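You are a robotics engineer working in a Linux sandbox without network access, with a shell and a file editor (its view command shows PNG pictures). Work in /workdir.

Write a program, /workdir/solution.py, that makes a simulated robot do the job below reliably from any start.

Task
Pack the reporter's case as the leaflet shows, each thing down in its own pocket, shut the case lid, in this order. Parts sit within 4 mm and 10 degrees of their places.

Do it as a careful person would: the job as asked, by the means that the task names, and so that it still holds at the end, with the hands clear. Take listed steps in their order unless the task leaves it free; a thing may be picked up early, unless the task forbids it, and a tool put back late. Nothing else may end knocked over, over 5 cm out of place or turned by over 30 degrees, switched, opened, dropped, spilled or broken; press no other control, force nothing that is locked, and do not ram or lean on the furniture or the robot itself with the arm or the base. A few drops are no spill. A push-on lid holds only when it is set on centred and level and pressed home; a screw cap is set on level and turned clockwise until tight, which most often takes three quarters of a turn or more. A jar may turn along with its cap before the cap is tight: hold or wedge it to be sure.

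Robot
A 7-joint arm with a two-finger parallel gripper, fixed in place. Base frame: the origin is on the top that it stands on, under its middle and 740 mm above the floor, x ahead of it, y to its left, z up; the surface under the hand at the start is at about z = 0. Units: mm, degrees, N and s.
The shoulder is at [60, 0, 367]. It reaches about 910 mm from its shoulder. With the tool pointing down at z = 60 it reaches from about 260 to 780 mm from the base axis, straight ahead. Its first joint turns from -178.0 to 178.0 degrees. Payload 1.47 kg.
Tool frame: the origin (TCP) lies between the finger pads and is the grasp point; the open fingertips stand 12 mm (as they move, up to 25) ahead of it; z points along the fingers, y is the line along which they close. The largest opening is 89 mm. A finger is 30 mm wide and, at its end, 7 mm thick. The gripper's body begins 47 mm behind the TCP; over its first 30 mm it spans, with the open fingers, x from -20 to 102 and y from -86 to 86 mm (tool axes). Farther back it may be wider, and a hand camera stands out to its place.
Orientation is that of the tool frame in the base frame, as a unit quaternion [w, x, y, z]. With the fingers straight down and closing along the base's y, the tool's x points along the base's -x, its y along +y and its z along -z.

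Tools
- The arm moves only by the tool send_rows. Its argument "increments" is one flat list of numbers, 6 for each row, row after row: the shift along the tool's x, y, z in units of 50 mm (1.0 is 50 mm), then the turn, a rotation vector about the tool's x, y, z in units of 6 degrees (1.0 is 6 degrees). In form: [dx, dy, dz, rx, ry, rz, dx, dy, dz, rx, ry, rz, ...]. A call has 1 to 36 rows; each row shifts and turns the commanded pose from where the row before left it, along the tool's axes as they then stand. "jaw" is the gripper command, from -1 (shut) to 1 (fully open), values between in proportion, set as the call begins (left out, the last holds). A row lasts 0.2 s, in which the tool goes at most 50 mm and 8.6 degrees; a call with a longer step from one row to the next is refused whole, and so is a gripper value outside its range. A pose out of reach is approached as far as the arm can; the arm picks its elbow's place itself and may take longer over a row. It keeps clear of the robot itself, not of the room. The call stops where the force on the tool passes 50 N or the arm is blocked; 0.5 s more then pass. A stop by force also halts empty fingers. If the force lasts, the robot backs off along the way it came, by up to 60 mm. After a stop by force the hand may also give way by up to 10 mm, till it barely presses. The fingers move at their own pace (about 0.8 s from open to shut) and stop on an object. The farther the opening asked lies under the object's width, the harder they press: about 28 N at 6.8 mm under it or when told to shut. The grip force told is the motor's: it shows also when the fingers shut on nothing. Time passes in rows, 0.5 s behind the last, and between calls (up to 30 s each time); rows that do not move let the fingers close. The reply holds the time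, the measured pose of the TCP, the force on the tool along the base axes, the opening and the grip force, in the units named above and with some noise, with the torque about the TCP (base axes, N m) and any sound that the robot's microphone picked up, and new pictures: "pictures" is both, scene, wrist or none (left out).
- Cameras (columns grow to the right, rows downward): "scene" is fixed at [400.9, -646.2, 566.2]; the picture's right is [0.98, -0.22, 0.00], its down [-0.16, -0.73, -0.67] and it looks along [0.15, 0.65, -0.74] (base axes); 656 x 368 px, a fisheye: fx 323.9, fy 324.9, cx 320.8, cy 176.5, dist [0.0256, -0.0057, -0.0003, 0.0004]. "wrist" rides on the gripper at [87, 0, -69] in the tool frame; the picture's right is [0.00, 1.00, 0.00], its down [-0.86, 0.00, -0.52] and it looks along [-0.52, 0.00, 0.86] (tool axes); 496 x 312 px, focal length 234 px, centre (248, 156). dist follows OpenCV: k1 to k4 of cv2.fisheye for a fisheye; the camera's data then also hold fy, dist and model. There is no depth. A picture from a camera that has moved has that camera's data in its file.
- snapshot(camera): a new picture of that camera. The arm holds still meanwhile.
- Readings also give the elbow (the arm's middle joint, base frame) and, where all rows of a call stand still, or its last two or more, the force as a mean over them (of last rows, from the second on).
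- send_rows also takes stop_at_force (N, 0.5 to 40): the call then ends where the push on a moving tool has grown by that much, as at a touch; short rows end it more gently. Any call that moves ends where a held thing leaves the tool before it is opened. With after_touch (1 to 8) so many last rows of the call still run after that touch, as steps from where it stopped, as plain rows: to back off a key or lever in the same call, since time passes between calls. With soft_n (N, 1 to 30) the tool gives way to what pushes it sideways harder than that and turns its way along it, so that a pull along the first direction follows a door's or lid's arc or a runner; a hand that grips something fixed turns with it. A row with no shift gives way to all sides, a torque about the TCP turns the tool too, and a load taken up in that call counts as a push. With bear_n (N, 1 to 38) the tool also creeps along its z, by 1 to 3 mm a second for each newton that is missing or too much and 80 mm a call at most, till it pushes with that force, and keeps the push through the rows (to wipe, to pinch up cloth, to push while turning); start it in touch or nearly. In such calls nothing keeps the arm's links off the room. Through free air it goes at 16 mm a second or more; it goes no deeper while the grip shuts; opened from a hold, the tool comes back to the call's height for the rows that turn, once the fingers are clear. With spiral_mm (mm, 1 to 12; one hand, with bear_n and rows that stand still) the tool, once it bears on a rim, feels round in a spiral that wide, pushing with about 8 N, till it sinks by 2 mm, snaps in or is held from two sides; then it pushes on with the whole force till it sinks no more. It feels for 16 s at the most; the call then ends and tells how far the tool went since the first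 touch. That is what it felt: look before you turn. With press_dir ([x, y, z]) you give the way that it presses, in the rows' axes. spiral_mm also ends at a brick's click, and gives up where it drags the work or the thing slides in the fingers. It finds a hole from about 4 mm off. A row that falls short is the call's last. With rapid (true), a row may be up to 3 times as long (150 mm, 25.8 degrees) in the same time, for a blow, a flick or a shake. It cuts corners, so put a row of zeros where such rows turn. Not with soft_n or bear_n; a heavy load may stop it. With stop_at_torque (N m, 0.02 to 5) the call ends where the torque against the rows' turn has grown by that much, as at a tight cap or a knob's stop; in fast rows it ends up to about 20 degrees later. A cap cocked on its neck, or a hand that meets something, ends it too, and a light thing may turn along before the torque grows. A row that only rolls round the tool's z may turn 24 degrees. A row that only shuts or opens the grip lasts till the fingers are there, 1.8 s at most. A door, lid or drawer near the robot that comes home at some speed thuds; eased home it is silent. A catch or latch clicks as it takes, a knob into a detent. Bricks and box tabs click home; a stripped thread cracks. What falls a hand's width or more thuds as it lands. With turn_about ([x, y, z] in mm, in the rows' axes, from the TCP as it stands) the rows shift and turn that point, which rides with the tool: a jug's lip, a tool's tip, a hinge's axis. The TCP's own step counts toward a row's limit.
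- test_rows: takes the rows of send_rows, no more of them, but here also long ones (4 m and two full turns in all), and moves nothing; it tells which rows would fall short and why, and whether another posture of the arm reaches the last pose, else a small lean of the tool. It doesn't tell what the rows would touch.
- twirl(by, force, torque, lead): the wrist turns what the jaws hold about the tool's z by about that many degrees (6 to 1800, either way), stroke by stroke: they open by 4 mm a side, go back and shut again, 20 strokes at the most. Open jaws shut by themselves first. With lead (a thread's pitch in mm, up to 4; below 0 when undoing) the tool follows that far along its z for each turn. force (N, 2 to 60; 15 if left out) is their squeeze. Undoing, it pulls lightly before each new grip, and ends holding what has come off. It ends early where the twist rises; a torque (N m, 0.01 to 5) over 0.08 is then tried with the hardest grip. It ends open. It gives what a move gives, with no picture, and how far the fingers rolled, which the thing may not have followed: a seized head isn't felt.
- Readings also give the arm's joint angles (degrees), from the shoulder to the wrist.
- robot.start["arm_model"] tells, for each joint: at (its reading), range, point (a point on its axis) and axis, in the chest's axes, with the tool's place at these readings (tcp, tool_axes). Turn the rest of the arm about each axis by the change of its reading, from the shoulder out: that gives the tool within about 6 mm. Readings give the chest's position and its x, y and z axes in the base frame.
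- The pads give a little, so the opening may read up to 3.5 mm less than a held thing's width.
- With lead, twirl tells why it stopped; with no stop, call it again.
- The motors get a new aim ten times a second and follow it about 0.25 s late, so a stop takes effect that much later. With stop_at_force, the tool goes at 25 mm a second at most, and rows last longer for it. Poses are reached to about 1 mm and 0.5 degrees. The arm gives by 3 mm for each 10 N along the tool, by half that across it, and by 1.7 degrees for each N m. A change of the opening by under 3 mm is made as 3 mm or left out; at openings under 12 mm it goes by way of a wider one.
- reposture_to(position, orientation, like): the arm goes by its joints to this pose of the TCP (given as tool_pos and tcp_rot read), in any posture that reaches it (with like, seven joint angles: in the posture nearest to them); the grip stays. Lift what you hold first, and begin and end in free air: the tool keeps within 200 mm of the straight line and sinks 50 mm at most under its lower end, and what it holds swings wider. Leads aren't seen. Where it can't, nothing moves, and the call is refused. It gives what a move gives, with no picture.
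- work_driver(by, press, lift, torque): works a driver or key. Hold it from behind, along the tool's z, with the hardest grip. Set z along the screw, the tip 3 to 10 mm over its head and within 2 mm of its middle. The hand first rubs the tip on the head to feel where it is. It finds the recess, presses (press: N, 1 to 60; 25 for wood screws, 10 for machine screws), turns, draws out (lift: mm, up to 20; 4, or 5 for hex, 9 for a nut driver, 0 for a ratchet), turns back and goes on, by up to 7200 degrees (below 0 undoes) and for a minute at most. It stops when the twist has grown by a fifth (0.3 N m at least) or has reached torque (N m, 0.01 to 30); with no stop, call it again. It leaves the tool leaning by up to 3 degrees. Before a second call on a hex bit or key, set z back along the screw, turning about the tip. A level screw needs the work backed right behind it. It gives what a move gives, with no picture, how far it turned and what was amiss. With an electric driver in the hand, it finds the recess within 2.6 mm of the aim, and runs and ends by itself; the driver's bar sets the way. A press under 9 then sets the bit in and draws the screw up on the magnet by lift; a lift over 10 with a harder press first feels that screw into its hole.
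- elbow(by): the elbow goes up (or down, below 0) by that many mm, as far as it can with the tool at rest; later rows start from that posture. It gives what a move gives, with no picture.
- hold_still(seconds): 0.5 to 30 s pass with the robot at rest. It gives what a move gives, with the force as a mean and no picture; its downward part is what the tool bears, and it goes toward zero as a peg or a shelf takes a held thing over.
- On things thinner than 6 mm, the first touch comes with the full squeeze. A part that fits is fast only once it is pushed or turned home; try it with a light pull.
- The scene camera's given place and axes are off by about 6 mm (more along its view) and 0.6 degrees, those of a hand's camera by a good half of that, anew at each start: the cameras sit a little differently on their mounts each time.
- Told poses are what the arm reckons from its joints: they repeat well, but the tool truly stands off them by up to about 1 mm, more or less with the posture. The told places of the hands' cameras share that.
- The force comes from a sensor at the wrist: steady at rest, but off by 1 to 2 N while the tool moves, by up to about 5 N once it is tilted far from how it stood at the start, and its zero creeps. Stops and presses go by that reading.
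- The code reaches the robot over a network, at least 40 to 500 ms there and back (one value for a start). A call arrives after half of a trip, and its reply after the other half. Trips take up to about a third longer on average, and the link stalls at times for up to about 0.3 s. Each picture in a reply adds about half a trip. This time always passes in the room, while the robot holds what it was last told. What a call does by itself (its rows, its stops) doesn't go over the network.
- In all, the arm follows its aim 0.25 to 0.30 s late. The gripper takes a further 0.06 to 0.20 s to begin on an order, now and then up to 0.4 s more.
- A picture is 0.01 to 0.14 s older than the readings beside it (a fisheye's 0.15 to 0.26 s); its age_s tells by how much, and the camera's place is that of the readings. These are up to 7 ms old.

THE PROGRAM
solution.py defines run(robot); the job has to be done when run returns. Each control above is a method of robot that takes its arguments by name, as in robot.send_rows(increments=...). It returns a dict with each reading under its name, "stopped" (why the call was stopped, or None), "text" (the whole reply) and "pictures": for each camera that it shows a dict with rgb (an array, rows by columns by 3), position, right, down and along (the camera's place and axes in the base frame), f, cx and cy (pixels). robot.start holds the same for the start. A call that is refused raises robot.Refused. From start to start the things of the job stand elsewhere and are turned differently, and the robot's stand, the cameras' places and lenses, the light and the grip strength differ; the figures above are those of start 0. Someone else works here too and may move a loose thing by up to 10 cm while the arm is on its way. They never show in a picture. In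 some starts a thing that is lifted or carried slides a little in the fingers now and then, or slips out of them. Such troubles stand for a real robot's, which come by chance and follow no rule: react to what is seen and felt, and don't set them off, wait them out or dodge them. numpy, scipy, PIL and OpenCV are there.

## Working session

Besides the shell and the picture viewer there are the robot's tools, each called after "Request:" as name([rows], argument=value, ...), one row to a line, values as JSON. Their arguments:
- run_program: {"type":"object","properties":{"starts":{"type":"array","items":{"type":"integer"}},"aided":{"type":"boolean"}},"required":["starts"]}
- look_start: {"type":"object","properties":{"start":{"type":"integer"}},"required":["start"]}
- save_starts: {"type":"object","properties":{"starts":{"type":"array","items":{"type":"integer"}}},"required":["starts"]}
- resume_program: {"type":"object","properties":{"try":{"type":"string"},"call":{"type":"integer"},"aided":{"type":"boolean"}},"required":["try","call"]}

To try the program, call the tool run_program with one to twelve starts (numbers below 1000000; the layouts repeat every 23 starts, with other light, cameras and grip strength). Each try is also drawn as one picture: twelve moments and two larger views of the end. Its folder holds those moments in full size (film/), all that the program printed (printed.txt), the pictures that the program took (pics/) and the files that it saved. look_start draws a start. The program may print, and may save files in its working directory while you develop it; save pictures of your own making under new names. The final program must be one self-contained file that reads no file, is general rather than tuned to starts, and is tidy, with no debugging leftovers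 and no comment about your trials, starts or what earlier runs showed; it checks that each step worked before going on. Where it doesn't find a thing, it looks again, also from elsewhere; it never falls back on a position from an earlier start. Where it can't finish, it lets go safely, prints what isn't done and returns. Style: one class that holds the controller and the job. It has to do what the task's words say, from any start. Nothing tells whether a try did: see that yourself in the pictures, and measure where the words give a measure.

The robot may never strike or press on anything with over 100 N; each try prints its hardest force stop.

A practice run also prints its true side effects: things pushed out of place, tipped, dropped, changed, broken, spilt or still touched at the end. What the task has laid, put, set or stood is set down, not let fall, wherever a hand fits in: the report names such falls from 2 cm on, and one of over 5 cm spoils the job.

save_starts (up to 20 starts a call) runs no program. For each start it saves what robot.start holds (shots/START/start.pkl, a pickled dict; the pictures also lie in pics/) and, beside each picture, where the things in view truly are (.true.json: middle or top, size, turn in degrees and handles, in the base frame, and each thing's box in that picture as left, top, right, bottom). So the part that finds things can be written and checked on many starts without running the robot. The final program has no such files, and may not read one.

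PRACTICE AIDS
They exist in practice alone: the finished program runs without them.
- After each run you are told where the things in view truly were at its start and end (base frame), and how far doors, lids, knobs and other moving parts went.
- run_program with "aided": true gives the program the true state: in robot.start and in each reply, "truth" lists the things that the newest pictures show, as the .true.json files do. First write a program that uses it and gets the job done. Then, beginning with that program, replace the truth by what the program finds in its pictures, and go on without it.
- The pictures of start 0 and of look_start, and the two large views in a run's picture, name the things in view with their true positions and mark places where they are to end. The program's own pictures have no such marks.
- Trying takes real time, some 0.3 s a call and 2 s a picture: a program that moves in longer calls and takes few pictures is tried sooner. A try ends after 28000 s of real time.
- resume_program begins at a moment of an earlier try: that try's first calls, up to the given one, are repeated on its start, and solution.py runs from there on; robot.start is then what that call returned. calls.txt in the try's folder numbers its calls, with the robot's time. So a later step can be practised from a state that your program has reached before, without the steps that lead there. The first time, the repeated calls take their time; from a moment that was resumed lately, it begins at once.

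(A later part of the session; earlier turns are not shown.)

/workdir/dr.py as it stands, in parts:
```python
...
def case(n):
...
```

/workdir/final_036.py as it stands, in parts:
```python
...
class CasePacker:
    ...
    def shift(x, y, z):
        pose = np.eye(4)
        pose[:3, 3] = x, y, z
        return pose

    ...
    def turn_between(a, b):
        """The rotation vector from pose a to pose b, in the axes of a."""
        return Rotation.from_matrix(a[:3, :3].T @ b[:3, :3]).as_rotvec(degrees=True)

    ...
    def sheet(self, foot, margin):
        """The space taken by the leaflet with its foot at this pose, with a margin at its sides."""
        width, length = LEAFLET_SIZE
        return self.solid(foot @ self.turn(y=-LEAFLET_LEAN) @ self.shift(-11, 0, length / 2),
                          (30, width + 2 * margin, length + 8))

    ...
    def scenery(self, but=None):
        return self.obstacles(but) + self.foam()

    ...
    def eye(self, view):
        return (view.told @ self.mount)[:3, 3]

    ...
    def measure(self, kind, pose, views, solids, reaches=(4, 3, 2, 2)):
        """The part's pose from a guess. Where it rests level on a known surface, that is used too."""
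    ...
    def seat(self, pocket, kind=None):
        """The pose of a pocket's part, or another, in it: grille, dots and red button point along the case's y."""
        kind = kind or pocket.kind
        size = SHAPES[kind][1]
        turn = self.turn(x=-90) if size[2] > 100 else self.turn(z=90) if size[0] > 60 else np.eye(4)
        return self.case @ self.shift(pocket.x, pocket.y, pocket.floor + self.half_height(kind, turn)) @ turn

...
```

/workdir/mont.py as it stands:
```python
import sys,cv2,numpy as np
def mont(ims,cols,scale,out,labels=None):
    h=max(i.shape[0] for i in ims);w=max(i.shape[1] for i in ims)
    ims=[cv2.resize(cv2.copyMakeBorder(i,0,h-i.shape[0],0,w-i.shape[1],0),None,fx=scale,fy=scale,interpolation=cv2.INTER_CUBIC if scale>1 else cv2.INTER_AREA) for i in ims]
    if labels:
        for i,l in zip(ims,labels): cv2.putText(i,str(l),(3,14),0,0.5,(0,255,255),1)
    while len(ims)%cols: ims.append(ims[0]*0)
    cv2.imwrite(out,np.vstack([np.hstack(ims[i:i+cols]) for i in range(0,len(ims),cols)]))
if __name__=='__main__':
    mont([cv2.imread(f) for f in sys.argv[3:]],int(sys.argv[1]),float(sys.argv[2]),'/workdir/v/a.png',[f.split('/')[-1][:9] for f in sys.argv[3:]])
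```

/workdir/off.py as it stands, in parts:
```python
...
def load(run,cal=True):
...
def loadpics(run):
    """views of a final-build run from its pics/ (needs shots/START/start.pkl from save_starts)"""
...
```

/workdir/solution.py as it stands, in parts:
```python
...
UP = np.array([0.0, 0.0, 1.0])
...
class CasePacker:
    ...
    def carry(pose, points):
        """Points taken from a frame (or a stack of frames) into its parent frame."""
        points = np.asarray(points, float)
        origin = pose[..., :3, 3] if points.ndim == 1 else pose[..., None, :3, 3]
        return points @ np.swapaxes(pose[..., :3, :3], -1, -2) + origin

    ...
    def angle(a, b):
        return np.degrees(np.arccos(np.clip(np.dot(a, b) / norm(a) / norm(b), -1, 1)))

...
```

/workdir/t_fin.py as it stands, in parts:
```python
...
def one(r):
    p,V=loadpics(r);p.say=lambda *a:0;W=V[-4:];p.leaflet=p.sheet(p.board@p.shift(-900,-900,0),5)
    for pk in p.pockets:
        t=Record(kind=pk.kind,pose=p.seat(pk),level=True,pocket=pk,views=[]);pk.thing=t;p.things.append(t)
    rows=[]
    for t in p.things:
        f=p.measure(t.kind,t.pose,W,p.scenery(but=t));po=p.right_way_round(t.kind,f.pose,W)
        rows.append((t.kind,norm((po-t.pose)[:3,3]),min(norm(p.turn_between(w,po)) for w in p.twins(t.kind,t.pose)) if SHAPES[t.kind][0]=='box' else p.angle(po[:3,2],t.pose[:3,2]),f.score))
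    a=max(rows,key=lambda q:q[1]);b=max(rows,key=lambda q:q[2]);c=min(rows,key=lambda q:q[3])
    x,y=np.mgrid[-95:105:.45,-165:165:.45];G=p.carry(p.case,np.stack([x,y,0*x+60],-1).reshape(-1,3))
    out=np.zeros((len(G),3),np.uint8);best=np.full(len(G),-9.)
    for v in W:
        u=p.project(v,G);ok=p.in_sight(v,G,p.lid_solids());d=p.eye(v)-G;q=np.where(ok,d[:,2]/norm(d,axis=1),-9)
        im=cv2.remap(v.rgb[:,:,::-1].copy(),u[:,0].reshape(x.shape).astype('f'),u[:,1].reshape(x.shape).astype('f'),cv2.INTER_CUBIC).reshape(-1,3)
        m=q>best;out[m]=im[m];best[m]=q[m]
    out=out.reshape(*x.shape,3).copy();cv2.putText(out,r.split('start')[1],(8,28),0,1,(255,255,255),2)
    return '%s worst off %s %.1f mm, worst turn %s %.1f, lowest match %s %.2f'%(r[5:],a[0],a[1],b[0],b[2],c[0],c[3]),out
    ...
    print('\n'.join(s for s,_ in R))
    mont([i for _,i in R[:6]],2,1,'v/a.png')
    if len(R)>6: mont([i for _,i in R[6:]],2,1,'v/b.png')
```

```bash
cd /workdir; cat > t_x.py <<'EOF'
from off import *
p,V=loadpics('runs/039_start69')
c=np.array([532,25,33.])
k=[i for i,v in enumerate(V) if norm(v.tool[:3,3]-c)<75][-1]
for v in V[k-1:k+9]: print(v.i,p.carry(inv(p.board),v.tool[:3,3]).round(),round(p.angle(v.tool[:3,2],-UP)),(inv(p.board)@v.tool)[:3,0].round(2))
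ims=[]
for v in V[k-1:k+8]:
    im=v.rgb[:,:,::-1].copy();cv2.putText(im,str(v.i),(3,18),0,.6,(0,255,255),1);ims.append(im)
mont(ims,3,1,'v/a.png')
import json
for v in V[k:k+3]: print({a:b for a,b in json.load(open('runs/039_start69/pics/%03d_wrist.json'%v.i)).items() if a not in('right','down','along')})
EOF
OMP_NUM_THREADS=1 python t_x.py; cat dev/exp4.py | head -40
```

```text
def run(robot):
    import io, contextlib, resource
    robot = Spy(robot); p = CasePacker(robot); p.dbg = {}; out = io.StringIO(); R = []
    with contextlib.redirect_stdout(out):
        p.find_case(); m0 = resource.getrusage(0).ru_maxrss >> 10
        p.detect(p.overview([(area, 6) for area in SIDES], 250), ALONGSIDE); m1 = resource.getrusage(0).ru_maxrss >> 10
        pk = [q for q in p.pockets if q.kind == 'muff'][0]
        for ask in (33, 33, 33, 33, 33, 33):
            SOFT_GRIP['muff'] = ask
            t = [t for t in p.things if t.kind == 'muff'][0]; plan = p.plan_to_pocket(t, pk); n = len(robot.log)
            if not plan or not p.take(t, plan): R.append('fail'); continue
            g = t.grip.copy(); a = p.aim.copy(); W = [(r['grip_width'], r['grip_force']) for _, _, r in robot.log[-3::2]]
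            p.travel(p.over(plan.target, CARRY_HEIGHT)); p.travel(a); p.check_grip(p.look())
            R.append('%d %s d%.1f' % (ask, W, norm((t.grip - g)[:3, 3])))
            plan.target, plan.pocket = plan.source, None
            p.deliver(plan)
    robot.save(); open('say.txt','w').write(out.getvalue()); pickle.dump((p.board, p.mount), open('cal2.pkl', 'wb'))
    print(' | '.join(R), 'MB', m0, m1, resource.getrusage(0).ru_maxrss >> 10)Traceback (most recent call last):
  File "/workdir/t_x.py", line 2, in <module>
    p,V=loadpics('runs/039_start69')
        ~~~~~~~~^^^^^^^^^^^^^^^^^^^^
  File "/workdir/off.py", line 39, in loadpics
    st=pickle.load(open('/workdir/shots/%s/start.pkl'%run.split('start')[1],'rb'));p=CasePacker(Record(start=st));p.dbg={};V=[]
                   ~~~~^^^^^^^^^^^^^^^^^^^^^^^^^^^^^^^^^^^^^^^^^^^^^^^^^^^^^^^^^^
FileNotFoundError: [Errno 2] No such file or directory: '/workdir/shots/69/start.pkl'
```

View /workdir/v/a.png

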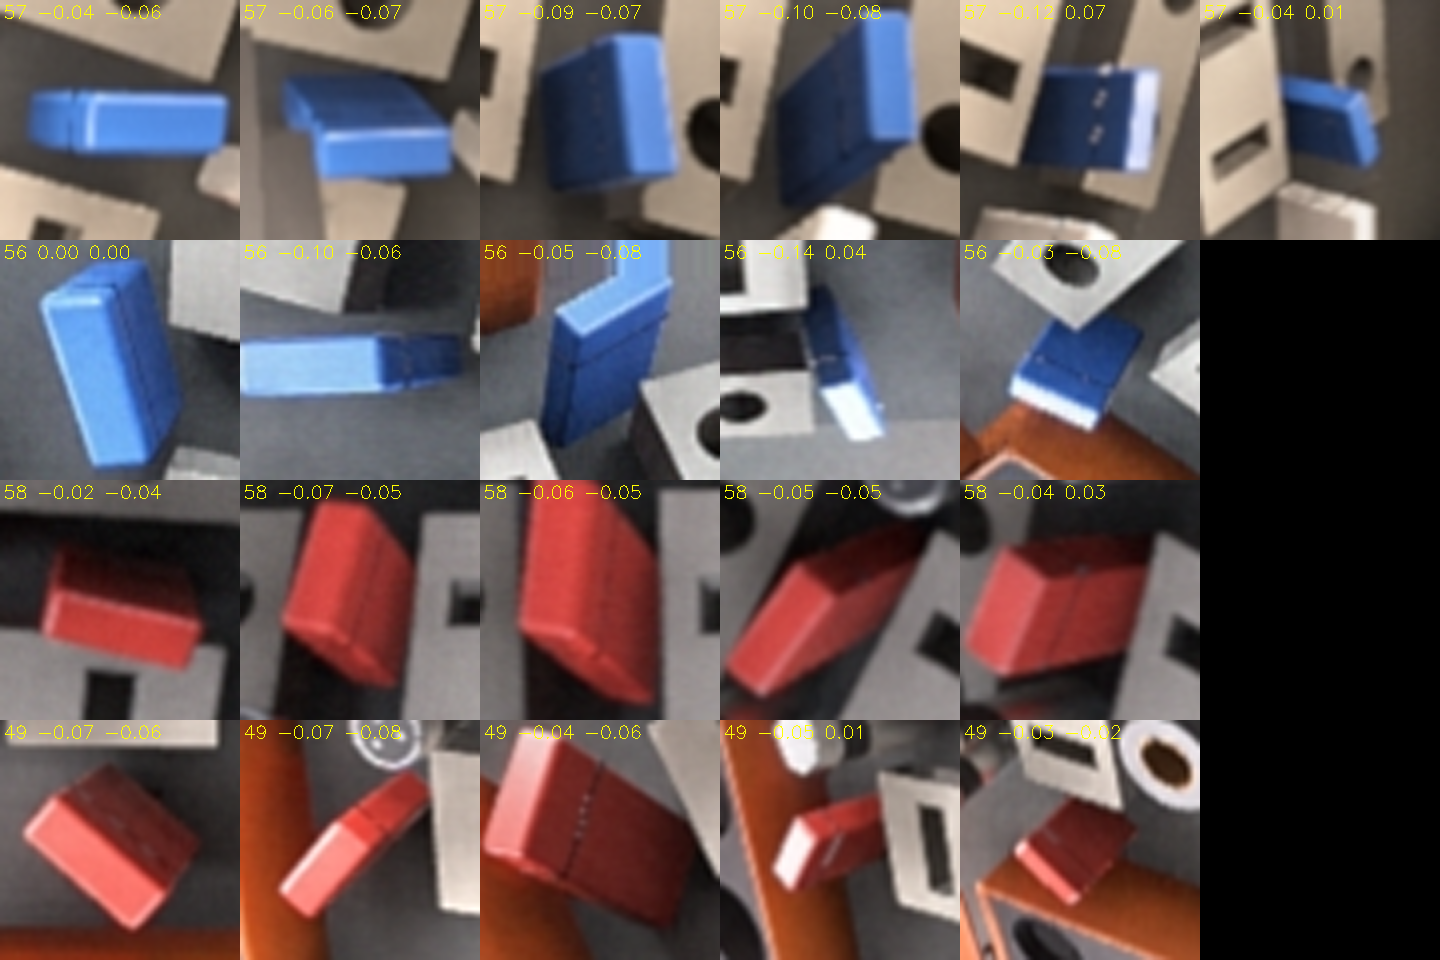

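Request:
save_starts(starts=[69,70,72,73,74,75,76,77,78,79])

```text
shots/69: start.pkl, pics/000_scene.true.json, pics/000_wrist.true.json
shots/70: start.pkl, pics/000_scene.true.json, pics/000_wrist.true.json
shots/72: start.pkl, pics/000_scene.true.json, pics/000_wrist.true.json
shots/73: start.pkl, pics/000_scene.true.json, pics/000_wrist.true.json
shots/74: start.pkl, pics/000_scene.true.json, pics/000_wrist.true.json
shots/75: start.pkl, pics/000_scene.true.json, pics/000_wrist.true.json
shots/76: start.pkl, pics/000_scene.true.json, pics/000_wrist.true.json
shots/77: start.pkl, pics/000_scene.true.json, pics/000_wrist.true.json
shots/78: start.pkl, pics/000_scene.true.json, pics/000_wrist.true.json
shots/79: start.pkl, pics/000_scene.true.json, pics/000_wrist.true.json
```

```bash
cd /workdir && rm -f v/a.png && OMP_NUM_THREADS=1 python t_x.py
```

```text
Traceback (most recent call last):
  File "/workdir/t_x.py", line 4, in <module>
    k=[i for i,v in enumerate(V) if norm(v.tool[:3,3]-c)<75][-1]
      ~~~~~~~~~~~~~~~~~~~~~~~~~~~~~~~~~~~~~~~~~~~~~~~~~~~~~~^^^^
IndexError: list index out of range
```

View /workdir/v/a.png

```text
The path /workdir/v/a.png does not exist. Please provide a valid path.
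```

```bash
cd /workdir && sed -i 's/^k=.*/k=[i for i,v in enumerate(V) if norm(v.tool[:2,3]-c[:2])<25 and v.tool[2,3]<135][-1]/' t_x.py && OMP_NUM_THREADS=1 python t_x.py
```

```text
347 [ 75. 124. 124.] 7 [ 0.99 -0.   -0.13]
350 [147. 259. 108.] 0 [ 0. -1.  0.]
366 [ 99. 271. 124.] 48 [-0.   -0.67  0.74]
368 [ 43. 146. 166.] 17 [-1.   -0.    0.02]
370 [154. 245. 166.] 16 [1.   0.   0.03]
372 [148. 140. 166.] 16 [ 0.   -1.    0.03]
374 [ 30. 356. 126.] 43 [ 0.31 -0.67  0.67]
378 [ 16. 312. 130.] 11 [ 0.   -0.98  0.19]
380 [ 39. 412. 154.] 24 [ 0.87  0.48 -0.03]
382 [-25. 395. 160.] 9 [-0.5   0.85 -0.16]
{'position': [532.1, -62.3, 178.2], 'f': 233.8, 'cx': 248.0, 'cy': 156.0, 'age_s': 0.03}
{'position': [483.7, 29.9, 235.1], 'f': 233.8, 'cx': 248.0, 'cy': 156.0, 'age_s': 0.033}
{'position': [343.6, -108.9, 235.1], 'f': 233.8, 'cx': 248.0, 'cy': 156.0, 'age_s': 0.051}
```

View /workdir/v/a.png

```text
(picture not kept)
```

```bash
cd /workdir; ls runs/039_start69/pics | grep wrist.png | sort -n | tail -1; sed -n 296,345p runs/039_start69/calls.txt | awk '{printf "%s:%s%s ",$1,$2,($4=="send_rows"?"":"R")}'; cat dev/common.py
```

```text
737_wrist.png
296:648.6 297:650.5 298:652.8R 299:654.6 300:656.0 301:660.2 302:661.4 303:663.2 304:664.3 305:667.1 306:670.2R 307:671.2 308:672.5 309:675.3 310:676.8 311:678.2 312:680.1 313:681.7R 314:682.7 315:683.8 316:684.8 317:685.9 318:686.9 319:687.9 320:689.4 321:691.5R 322:692.5 323:695.1R 324:696.1 325:699.6R 326:700.6 327:703.0R 328:704.0 329:706.6R 330:707.7 331:724.5 332:726.6R 333:727.6 334:730.5R 335:731.6 336:734.9R 337:736.0 338:738.4R 339:739.5 340:741.0R 341:742.1 342:745.6R 343:746.7 344:749.4R 345:750.4 
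import pickle, time as _time, traceback
class Spy:
    """Dev wrapper: logs every call and reply."""
    def __init__(s, robot):
        s._r = robot; s.start = robot.start; s.Refused = robot.Refused; s.log = [('start', {}, robot.start)]; s.truth = robot.start.get('truth'); s.t = 0; s.cap = 900
    def __getattr__(s, name):
        f = getattr(s._r, name)
        def g(**kw):
            if len(s.log) > s.cap: raise KeyError('call cap')
            r = f(**kw); s.log.append((name, kw, r))
            if r.get('truth'): s.truth = r['truth']
            s.t = r.get('time', s.t)
            if r.get('stopped'): print('  #%d STOP' % (len(s.log) - 1), name, r['stopped'][8:].replace('the force on the tool changed by as much as was asked','touch')[:70].split(';')[0], r.get('contact_force'))
            for l in r['text'].split('\n'):
                if 'sound' in l or 'heard' in l or 'leant' in l: print('  #%d' % (len(s.log) - 1), l)
            return r
        return g
    def save(s):
        pickle.dump(s.log, open('log.pkl', 'wb'))
def verdict(robot, p):
    """what the truth last showed of each pocket (aided runs)"""
    bad = []
    if not robot.truth or p.case is None: return ''
    for q in p.pockets:
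        s = p.seat(q); T = [t for _, _, r in robot.log for t in r.get('truth') or [] if NAME.get(t['name']) == q.kind and norm(t['centre'] - s[:3, 3]) < 12]
        if not T: bad.append(q.kind + ' absent'); continue
        t = T[-1]; e = norm(t['centre'] - s[:3, 3]); dy = (t['yaw'] - p.turn_between(np.eye(4), p.case)[2] - 90 + 180) % 360 - 180
        if e > 3 or (t['tilt'] > 5 and q.kind != 'microphone') or (max(SHAPES[q.kind][1]) > 60 and abs(dy) > 5): bad.append('%s e%.0f t%d y%d' % (q.kind, e, t['tilt'], dy))
    return 'TRUTH ' + (', '.join(bad) or 'ok')
```

```bash
cd /workdir && cat > solution.py <<'EOF'
def run(robot):
    print(robot.start["text"][:600])
    robot.send_rows(increments=[0.0] * 6, pictures="both")
EOF
```

```text
(no output)
```

Request:
resume_program(try="039_start69", call=312)

```text
start 69: the program ran to its end; ended at 682 s after 1 calls; force stops 0; side effects: rk muff is still touched; picture: runs/041_start69/film.png
truly, at the start (base frame, mm): field recorder middle [500.0, -604.0, 25.0], turned -82.0 degrees; interview microphone middle [329.0, -520.0, 26.0], turned 90.0 degrees; teal battery pack middle [392.0, -456.0, 25.0], turned -68.0 degrees; green spare cell middle [216.0, -454.0, 25.0], turned -16.0 degrees; green spare cell middle [216.0, -598.0, 25.0], turned -127.0 degrees; green spare cell middle [294.0, -565.0, 35.0], turned 32.0 degrees; green spare cell middle [390.0, -573.0, 35.0], turned 99.0 degrees; barrel adaptor middle [384.0, -29.0, 36.0], turned -97.0 degrees; barrel adaptor middle [434.0, 85.0, 36.0], turned 35.0 degrees; barrel adaptor middle [265.0, 95.0, 40.0], turned 90.0 degrees; red card wallet middle [502.0, 205.0, 16.0], turned 175.0 degrees; blue card wallet middle [310.0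, 199.0, 16.0], turned -4.0 degrees; white card wallet middle [454.0, 147.0, 31.0], turned -179.0 degrees; gaffer tape roll middle [521.0, 110.0, 23.0], turned -52.0 degrees; purple earphone pod middle [400.0, 160.0, 23.0], turned -86.0 degrees; yellow wind muff middle [532.0, 25.0, 33.0], turned -62.0 degrees
truly, at the end (base frame, mm): field recorder middle [444.0, -322.0, 49.0], turned 90.0 degrees; interview microphone middle [330.0, -287.0, 45.0], turned 90.0 degrees; teal battery pack middle [382.0, -322.0, 49.0], turned 90.0 degrees; barrel adaptor middle [413.0, -199.0, 44.0], turned -67.0 degrees; barrel adaptor middle [375.0, -200.0, 44.0], turned -65.0 degrees; barrel adaptor middle [454.0, -200.0, 44.0], turned 40.0 degrees; red card wallet middle [377.0, -162.0, 45.0], turned -90.0 degrees; blue card wallet middle [417.0, -161.0, 45.0], turned 90.0 degrees; white card wallet middle [458.0, -162.0, 45.0], turned 90.0 degrees; gaffer tape roll middle [521.0, 110.0, 23.0], turned -52.0 degrees; purple earphone pod middle [400.0, 160.0, 23.0], turned -86.0 degrees; yellow wind muff middle [531.0, 25.0, 112.0], turned -62.0 degrees; news cube middle [451.0, -111.0, 49.0], turned -90.0 degrees; case lid middle [241.0, -235.0, 142.0], turned to 105.0 degrees (shut 0.0, open 105.0); orange reporter case middle [408.0, -235.0, 30.0], turned 90.0 degrees; grey parts board middle [385.0, -235.0, 14.0], turned 90.0 degrees
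truly, parts that move: case lid turns from 0 (shut) to 105 (open) degrees: 105 at the start, 105 to 105 on the way, 105 at the end
time: 680.1
tool_pos: [531.3, 25.5, 139.2]
tcp_rot: [0.0, 0.708, -0.706, -0.001]
contact_force: [-0.3, 0.1, 0.5]
torque: [0.0, -0.03, 0.0]
grip_width: 32.8
grip_force: 3.8
joint angles: [3.7, 18.4, -0.6, 127.9, 0.5, 33.8, 92.6]
elbow: [201.9, 9.0, 628.1]
joints allow a turn about the tool's z of: [120.0, -310.0]
chest position: [0.1, 0.0, 367.0]
chest axes: [[1.0, 0.0, 0.0], [0.0, 1.0, 0.0], [0.0, 0.0, 1.0]]
```

Request:
resume_program(try="039_start69", call=313)

```text
start 69: the program ran to its end; ended at 684 s after 1 calls; force stops 0; side effects: rk muff is still touched; picture: runs/042_start69/film.png
truly, at the start (base frame, mm): field recorder middle [500.0, -604.0, 25.0], turned -82.0 degrees; interview microphone middle [329.0, -520.0, 26.0], turned 90.0 degrees; teal battery pack middle [392.0, -456.0, 25.0], turned -68.0 degrees; green spare cell middle [216.0, -454.0, 25.0], turned -16.0 degrees; green spare cell middle [216.0, -598.0, 25.0], turned -127.0 degrees; green spare cell middle [294.0, -565.0, 35.0], turned 32.0 degrees; green spare cell middle [390.0, -573.0, 35.0], turned 99.0 degrees; barrel adaptor middle [384.0, -29.0, 36.0], turned -97.0 degrees; barrel adaptor middle [434.0, 85.0, 36.0], turned 35.0 degrees; barrel adaptor middle [265.0, 95.0, 40.0], turned 90.0 degrees; red card wallet middle [502.0, 205.0, 16.0], turned 175.0 degrees; blue card wallet middle [310.0, 199.0, 16.0], turned -4.0 degrees; white card wallet middle [454.0, 147.0, 31.0], turned -179.0 degrees; gaffer tape roll middle [521.0, 110.0, 23.0], turned -52.0 degrees; purple earphone pod middle [400.0, 160.0, 23.0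], turned -86.0 degrees; yellow wind muff middle [532.0, 25.0, 33.0], turned -62.0 degrees
truly, at the end (base frame, mm): field recorder middle [444.0, -322.0, 49.0], turned 90.0 degrees; interview microphone middle [330.0, -287.0, 45.0], turned 90.0 degrees; teal battery pack middle [382.0, -322.0, 49.0], turned 90.0 degrees; green spare cell middle [459.0, -237.0, 43.0], turned -46.0 degrees; green spare cell middle [430.0, -238.0, 43.0], turned 53.0 degrees; green spare cell middle [399.0, -238.0, 43.0], turned -158.0 degrees; green spare cell middle [370.0, -239.0, 43.0], turned -30.0 degrees; barrel adaptor middle [413.0, -199.0, 44.0], turned -67.0 degrees; barrel adaptor middle [375.0, -200.0, 44.0], turned -65.0 degrees; barrel adaptor middle [454.0, -200.0, 44.0], turned 40.0 degrees; red card wallet middle [377.0, -162.0, 45.0], turned -90.0 degrees; blue card wallet middle [417.0, -161.0, 45.0], turned 90.0 degrees; white card wallet middle [458.0, -162.0, 45.0], turned 90.0 degrees; gaffer tape roll middle [521.0, 110.0, 23.0], turned -52.0 degrees; purple earphone pod middle [400.0, 160.0, 23.0], turned -86.0 degrees; yellow wind muff middle [387.0, -111.0, 111.0], turned -142.0 degrees
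truly, parts that move: case lid turns from 0 (shut) to 105 (open) degrees: 105 at the start, 105 to 105 on the way, 105 at the end
time: 682.2
tool_pos: [387.4, -110.9, 138.4]
tcp_rot: [0.0, -0.085, 0.996, 0.002]
contact_force: [-1.0, 0.0, 0.6]
torque: [0.02, -0.11, -0.01]
grip_width: 32.8
grip_force: 3.8
joint angles: [-14.5, -0.2, -4.2, 154.4, 0.3, 25.8, 151.2]
elbow: [108.9, -17.0, 660.1]
chest position: [0.1, 0.0, 367.0]
chest axes: [[1.0, 0.0, 0.0], [0.0, 1.0, 0.0], [0.0, 0.0, 1.0]]
```

```bash
cd /workdir && cp final_036.py solution.py; ls -d runs/04*; ls runs/04*/pics | tail -20
```

```text
runs/041_start69
runs/042_start69
runs/041_start69/pics:
358_scene.json
358_scene.png
358_wrist.json
358_wrist.png

runs/042_start69/pics:
359_scene.json
359_scene.png
359_wrist.json
359_wrist.png
```

```bash
cd /workdir; cmp solution.py runs/039_start70/solution.py && echo same; python - <<'EOF'
s=open('/workdir/t_fin.py').read()
s=s.replace("W=V[-4:];","z=[v.told[2,3] for v in V];k=[i for i in range(20,len(V)-3) if all(abs(a-240)<4 for a in z[i:i+4])][-1];W=V[k:k+4];")
s=s.replace("""    mont([i for _,i in R[:6]],2,1,'v/a.png')
    if len(R)>6: mont([i for _,i in R[6:]],2,1,'v/b.png')""","""    mont([i for _,i in R],3,.68,'v/a.png')""")
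open('/workdir/t_fin.py','w').write(s)
EOF
rm -f v/a.png; OMP_NUM_THREADS=1 python t_fin.py runs/039_start*
```

```text
same
039_start1010 worst off microphone 1.8 mm, worst turn blue wallet 2.3, lowest match cell 0.46
039_start1037 worst off battery 1.9 mm, worst turn red wallet 0.5, lowest match cell 0.40
039_start69 worst off muff 2.7 mm, worst turn blue wallet 1.4, lowest match muff 0.06
039_start70 worst off white wallet 4.5 mm, worst turn adaptor 3.6, lowest match cell 0.37
039_start72 worst off microphone 1.6 mm, worst turn white wallet 1.1, lowest match cell 0.54
039_start73 worst off muff 1.4 mm, worst turn red wallet 1.4, lowest match cell 0.47
039_start74 worst off cube 1.0 mm, worst turn microphone 0.7, lowest match cell 0.47
039_start75 worst off cell 1.6 mm, worst turn red wallet 0.9, lowest match cell 0.43
039_start76 worst off microphone 1.1 mm, worst turn microphone 0.9, lowest match cell 0.42
039_start77 worst off blue wallet 1.2 mm, worst turn red wallet 0.5, lowest match cell 0.45
039_start78 worst off cell 1.1 mm, worst turn microphone 0.9, lowest match cell 0.58
039_start79 worst off pod 1.4 mm, worst turn microphone 1.3, lowest match cell 0.39
```

View /workdir/v/a.png

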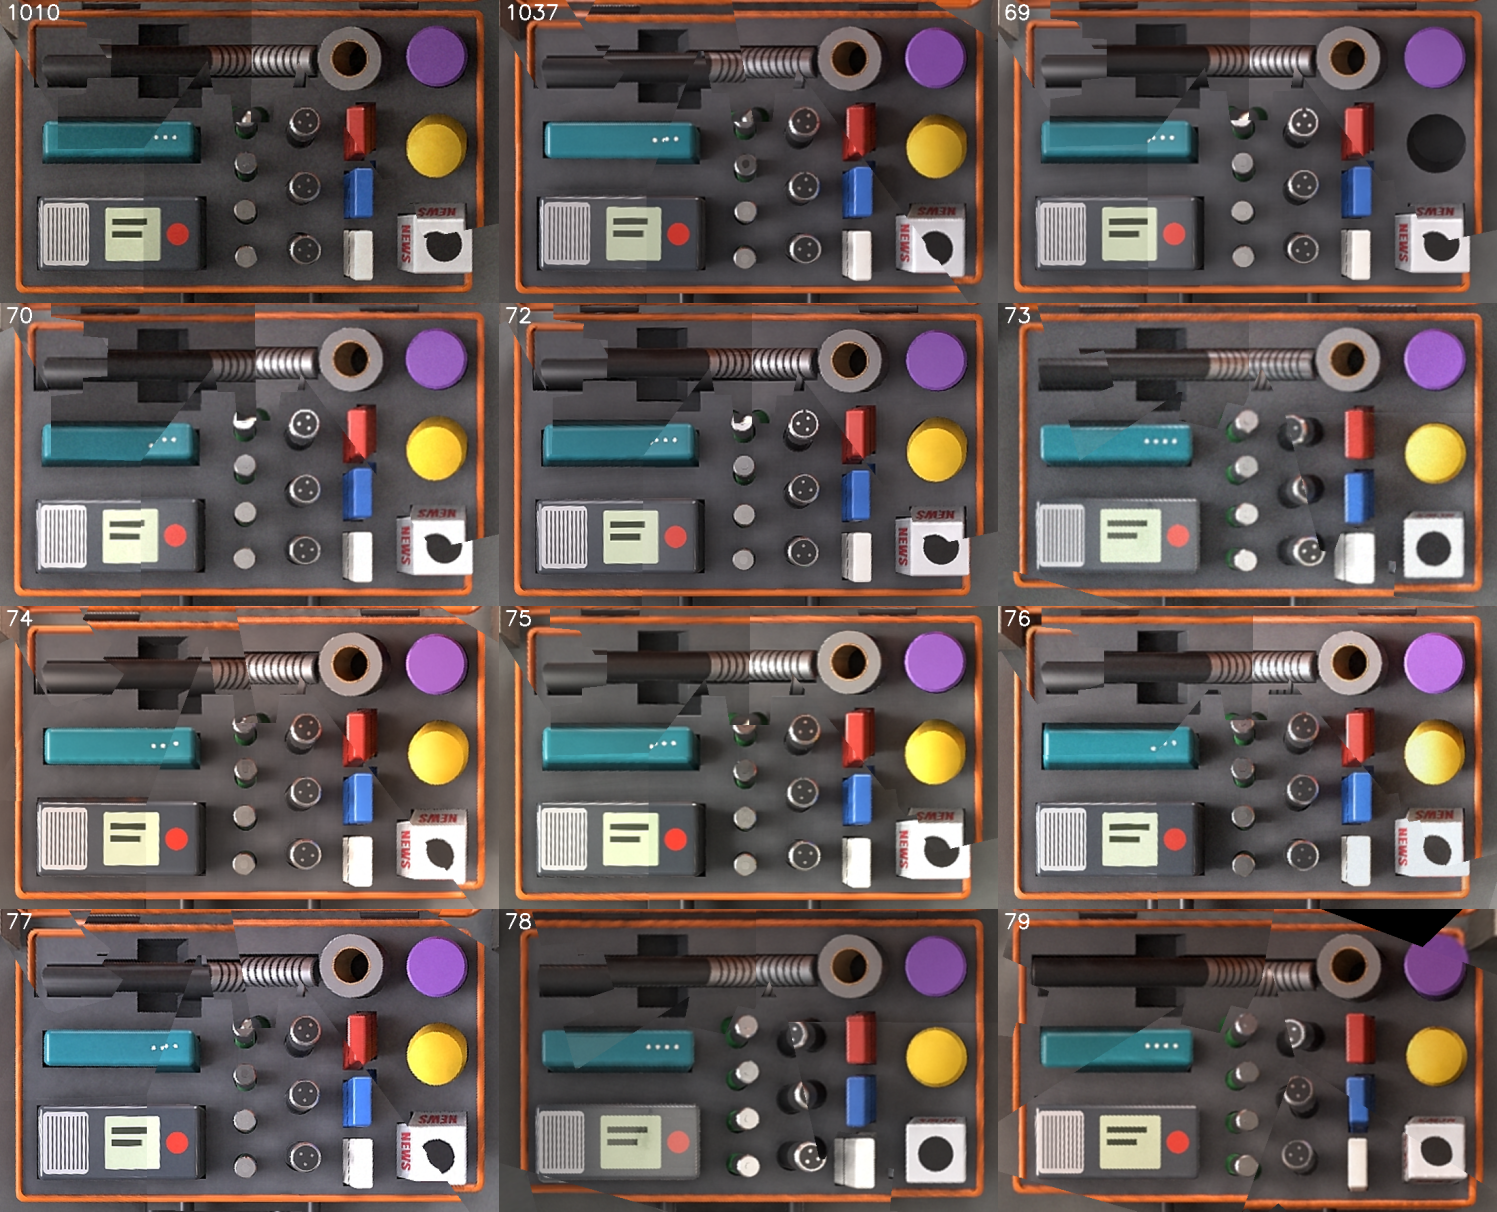

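```bash
cd /workdir; tail -22 runs/039_start70/calls.txt | awk '{printf "%s:%s%s ",$1,$2,($4=="send_rows"?"":"R")}'; echo; cat > t_x.py <<'EOF'
from off import *
p,V=loadpics('runs/039_start70');p.say=lambda *a:0;p.leaflet=p.sheet(p.board@p.shift(-900,-900,0),5)
print(p.case[:2,3],p.turn_between(np.eye(4),p.case),p.mount[:3,3],[v.i for v in V[-6:]])
for pk in p.pockets:
    t=Record(kind=pk.kind,pose=p.seat(pk),level=True,pocket=pk,views=[]);pk.thing=t;p.things.append(t)
print([(t.kind[:5],(p.measure(t.kind,t.pose,V[-4:],p.scenery(but=t)).pose-t.pose)[:3,3].round(1).tolist()) for t in p.things])
EOF
OMP_NUM_THREADS=1 python t_x.py
```

```text
368:834.9 369:836.7 370:837.8 371:839.5 372:841.8R 373:842.8 374:846.0R 375:847.0 376:849.5R 377:850.6 378:853.3R 379:854.3 380:857.8 381:859.9R 382:861.5R 383:865.9 384:874.0 385:881.9 386:887.5 387:889.2 388:893.1 389:895.5 
[ 384.99676044 -234.24814881] [0.         0.         0.00632823] [ 2.23982597 -0.91405454 -1.51753069] [412, 417, 420, 422, 424, 426]
[('batte', [0.1, -0.9, 0.0]), ('micro', [-0.9, 0.4, 0.0]), ('recor', [0.4, -1.1, 0.0]), ('cell', [0.5, 0.5, 0.0]), ('cell', [-0.1, 0.6, 0.0]), ('cell', [-0.3, 0.5, 0.0]), ('cell', [-0.4, 0.1, 0.0]), ('adapt', [1.4, 0.1, 0.7]), ('adapt', [0.8, 0.2, 0.0]), ('adapt', [0.7, -1.6, 1.6]), ('white', [0.1, -2.1, 4.0]), ('blue ', [-0.2, -0.5, 0.0]), ('red w', [0.5, 0.6, 0.0]), ('cube', [0.2, 0.6, 0.0]), ('muff', [-0.2, -0.6, 0.0]), ('pod', [-1.3, -0.0, 0.0]), ('tape', [-0.5, 0.2, 0.0])]
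```

```bash
cd /workdir && cat > solution.py <<'EOF'
def run(robot):
    robot.send_rows(increments=[0.0] * 6, pictures="both")
EOF
```

```text
(no output)
```

Request:
resume_program(try="039_start70", call=379)

```text
start 70: the program ran to its end; ended at 856 s after 1 calls; force stops 0; side effects: none; picture: runs/043_start70/film.png
truly, at the start (base frame, mm): field recorder middle [517.0, -592.0, 25.0], turned 19.0 degrees; interview microphone middle [329.0, -520.0, 26.0], turned 90.0 degrees; teal battery pack middle [377.0, -457.0, 25.0], turned 84.0 degrees; green spare cell middle [298.0, -454.0, 35.0], turned -90.0 degrees; green spare cell middle [387.0, -545.0, 35.0], turned 166.0 degrees; green spare cell middle [214.0, -486.0, 25.0], turned 131.0 degrees; green spare cell middle [444.0, -476.0, 35.0], turned -78.0 degrees; barrel adaptor middle [300.0, 84.0, 36.0], turned 49.0 degrees; barrel adaptor middle [290.0, 210.0, 9.0], turned 177.0 degrees; barrel adaptor middle [472.0, 61.0, 36.0], turned 94.0 degrees; red card wallet middle [340.0, 45.0, 35.0], turned 90.0 degrees; blue card wallet middle [366.0, 150.0, 31.0], turned -173.0 degrees; white card wallet middle [408.0, 61.0, 31.0], turned -80.0 degrees; gaffer tape roll middle [396.0, 6.0, 23.0], turned -169.0 degrees; purple earphone pod middle [540.0, 77.0, 23.0], turned 20.0 degrees; yellow wind muff middle [495.0, 5.0, 33.0], turned 90.0 degrees
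truly, at the end (base frame, mm): field recorder middle [444.0, -322.0, 49.0], turned 90.0 degrees; interview microphone middle [330.0, -286.0, 45.0], turned 90.0 degrees; teal battery pack middle [382.0, -322.0, 49.0], turned 90.0 degrees; green spare cell middle [429.0, -237.0, 43.0], turned 78.0 degrees; green spare cell middle [370.0, -238.0, 43.0], turned 48.0 degrees; green spare cell middle [459.0, -238.0, 43.0], turned -50.0 degrees; green spare cell middle [399.0, -237.0, 43.0], turned 112.0 degrees; barrel adaptor middle [415.0, -200.0, 44.0], turned 49.0 degrees; barrel adaptor middle [453.0, -200.0, 44.0], turned -22.0 degrees; barrel adaptor middle [374.0, -200.0, 44.0], turned 35.0 degrees; red card wallet middle [376.0, -161.0, 45.0], turned 90.0 degrees; blue card wallet middle [417.0, -162.0, 45.0], turned 90.0 degrees; white card wallet middle [458.0, -162.0, 45.0], turned -90.0 degrees; gaffer tape roll middle [328.0, -167.0, 50.0], turned -113.0 degrees; purple earphone pod middle [327.0, -111.0, 50.0], turned 140.0 degrees; yellow wind muff middle [388.0, -111.0, 47.0], turned 50.0 degrees
```

```bash
cd /workdir && cp final_036.py solution.py; cmp solution.py runs/039_start70/solution.py && echo same; R=$(ls -d runs/04*_start70 | tail -1); ls $R/pics; python - <<EOF
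import cv2,glob,numpy as np
a=cv2.imread('runs/039_start70/pics/426_wrist.png');b=cv2.imread(glob.glob('$R/pics/*_wrist.png')[-1])
d=cv2.GaussianBlur(a.astype('f')-b.astype('f'),(0,0),1);print('difference: mean',np.abs(d).mean(),'max',np.abs(d).max())
EOF
```

```text
same
427_wrist.json
427_wrist.png
428_scene.json
428_scene.png
428_wrist.json
428_wrist.png
difference: mean 9.479195 max 64.16718
```

```bash
cd /workdir; python - <<'EOF'
import cv2,numpy as np
from mont import mont
a=cv2.imread('runs/039_start70/pics/426_wrist.png');b=cv2.imread('runs/043_start70/pics/428_wrist.png')
g=a.mean((0,1))/b.mean((0,1));print('gain',g)
d=cv2.GaussianBlur(a.astype('f')-b*g.astype('f'),(0,0),1);print(np.abs(d).mean(),np.abs(d).max())
mont([a,b,np.clip(128+2*d,0,255).astype('uint8')],3,1,'v/a.png')
EOF
```

```text
gain [1.0957313  1.09558965 1.09309515]
2.76672 54.51076
```

View /workdir/v/a.png

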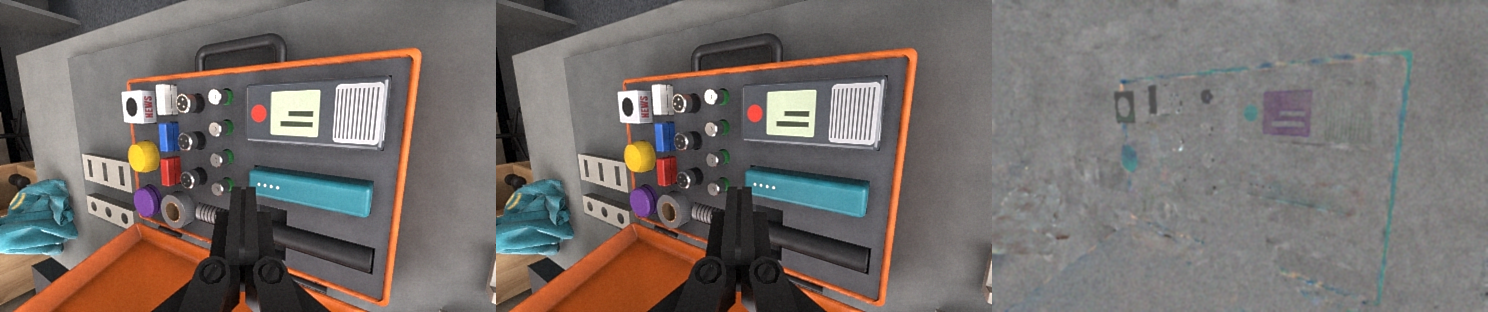

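```bash
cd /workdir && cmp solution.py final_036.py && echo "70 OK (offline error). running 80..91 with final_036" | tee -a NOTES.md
```

```text
70 OK (offline error). running 80..91 with final_036
```

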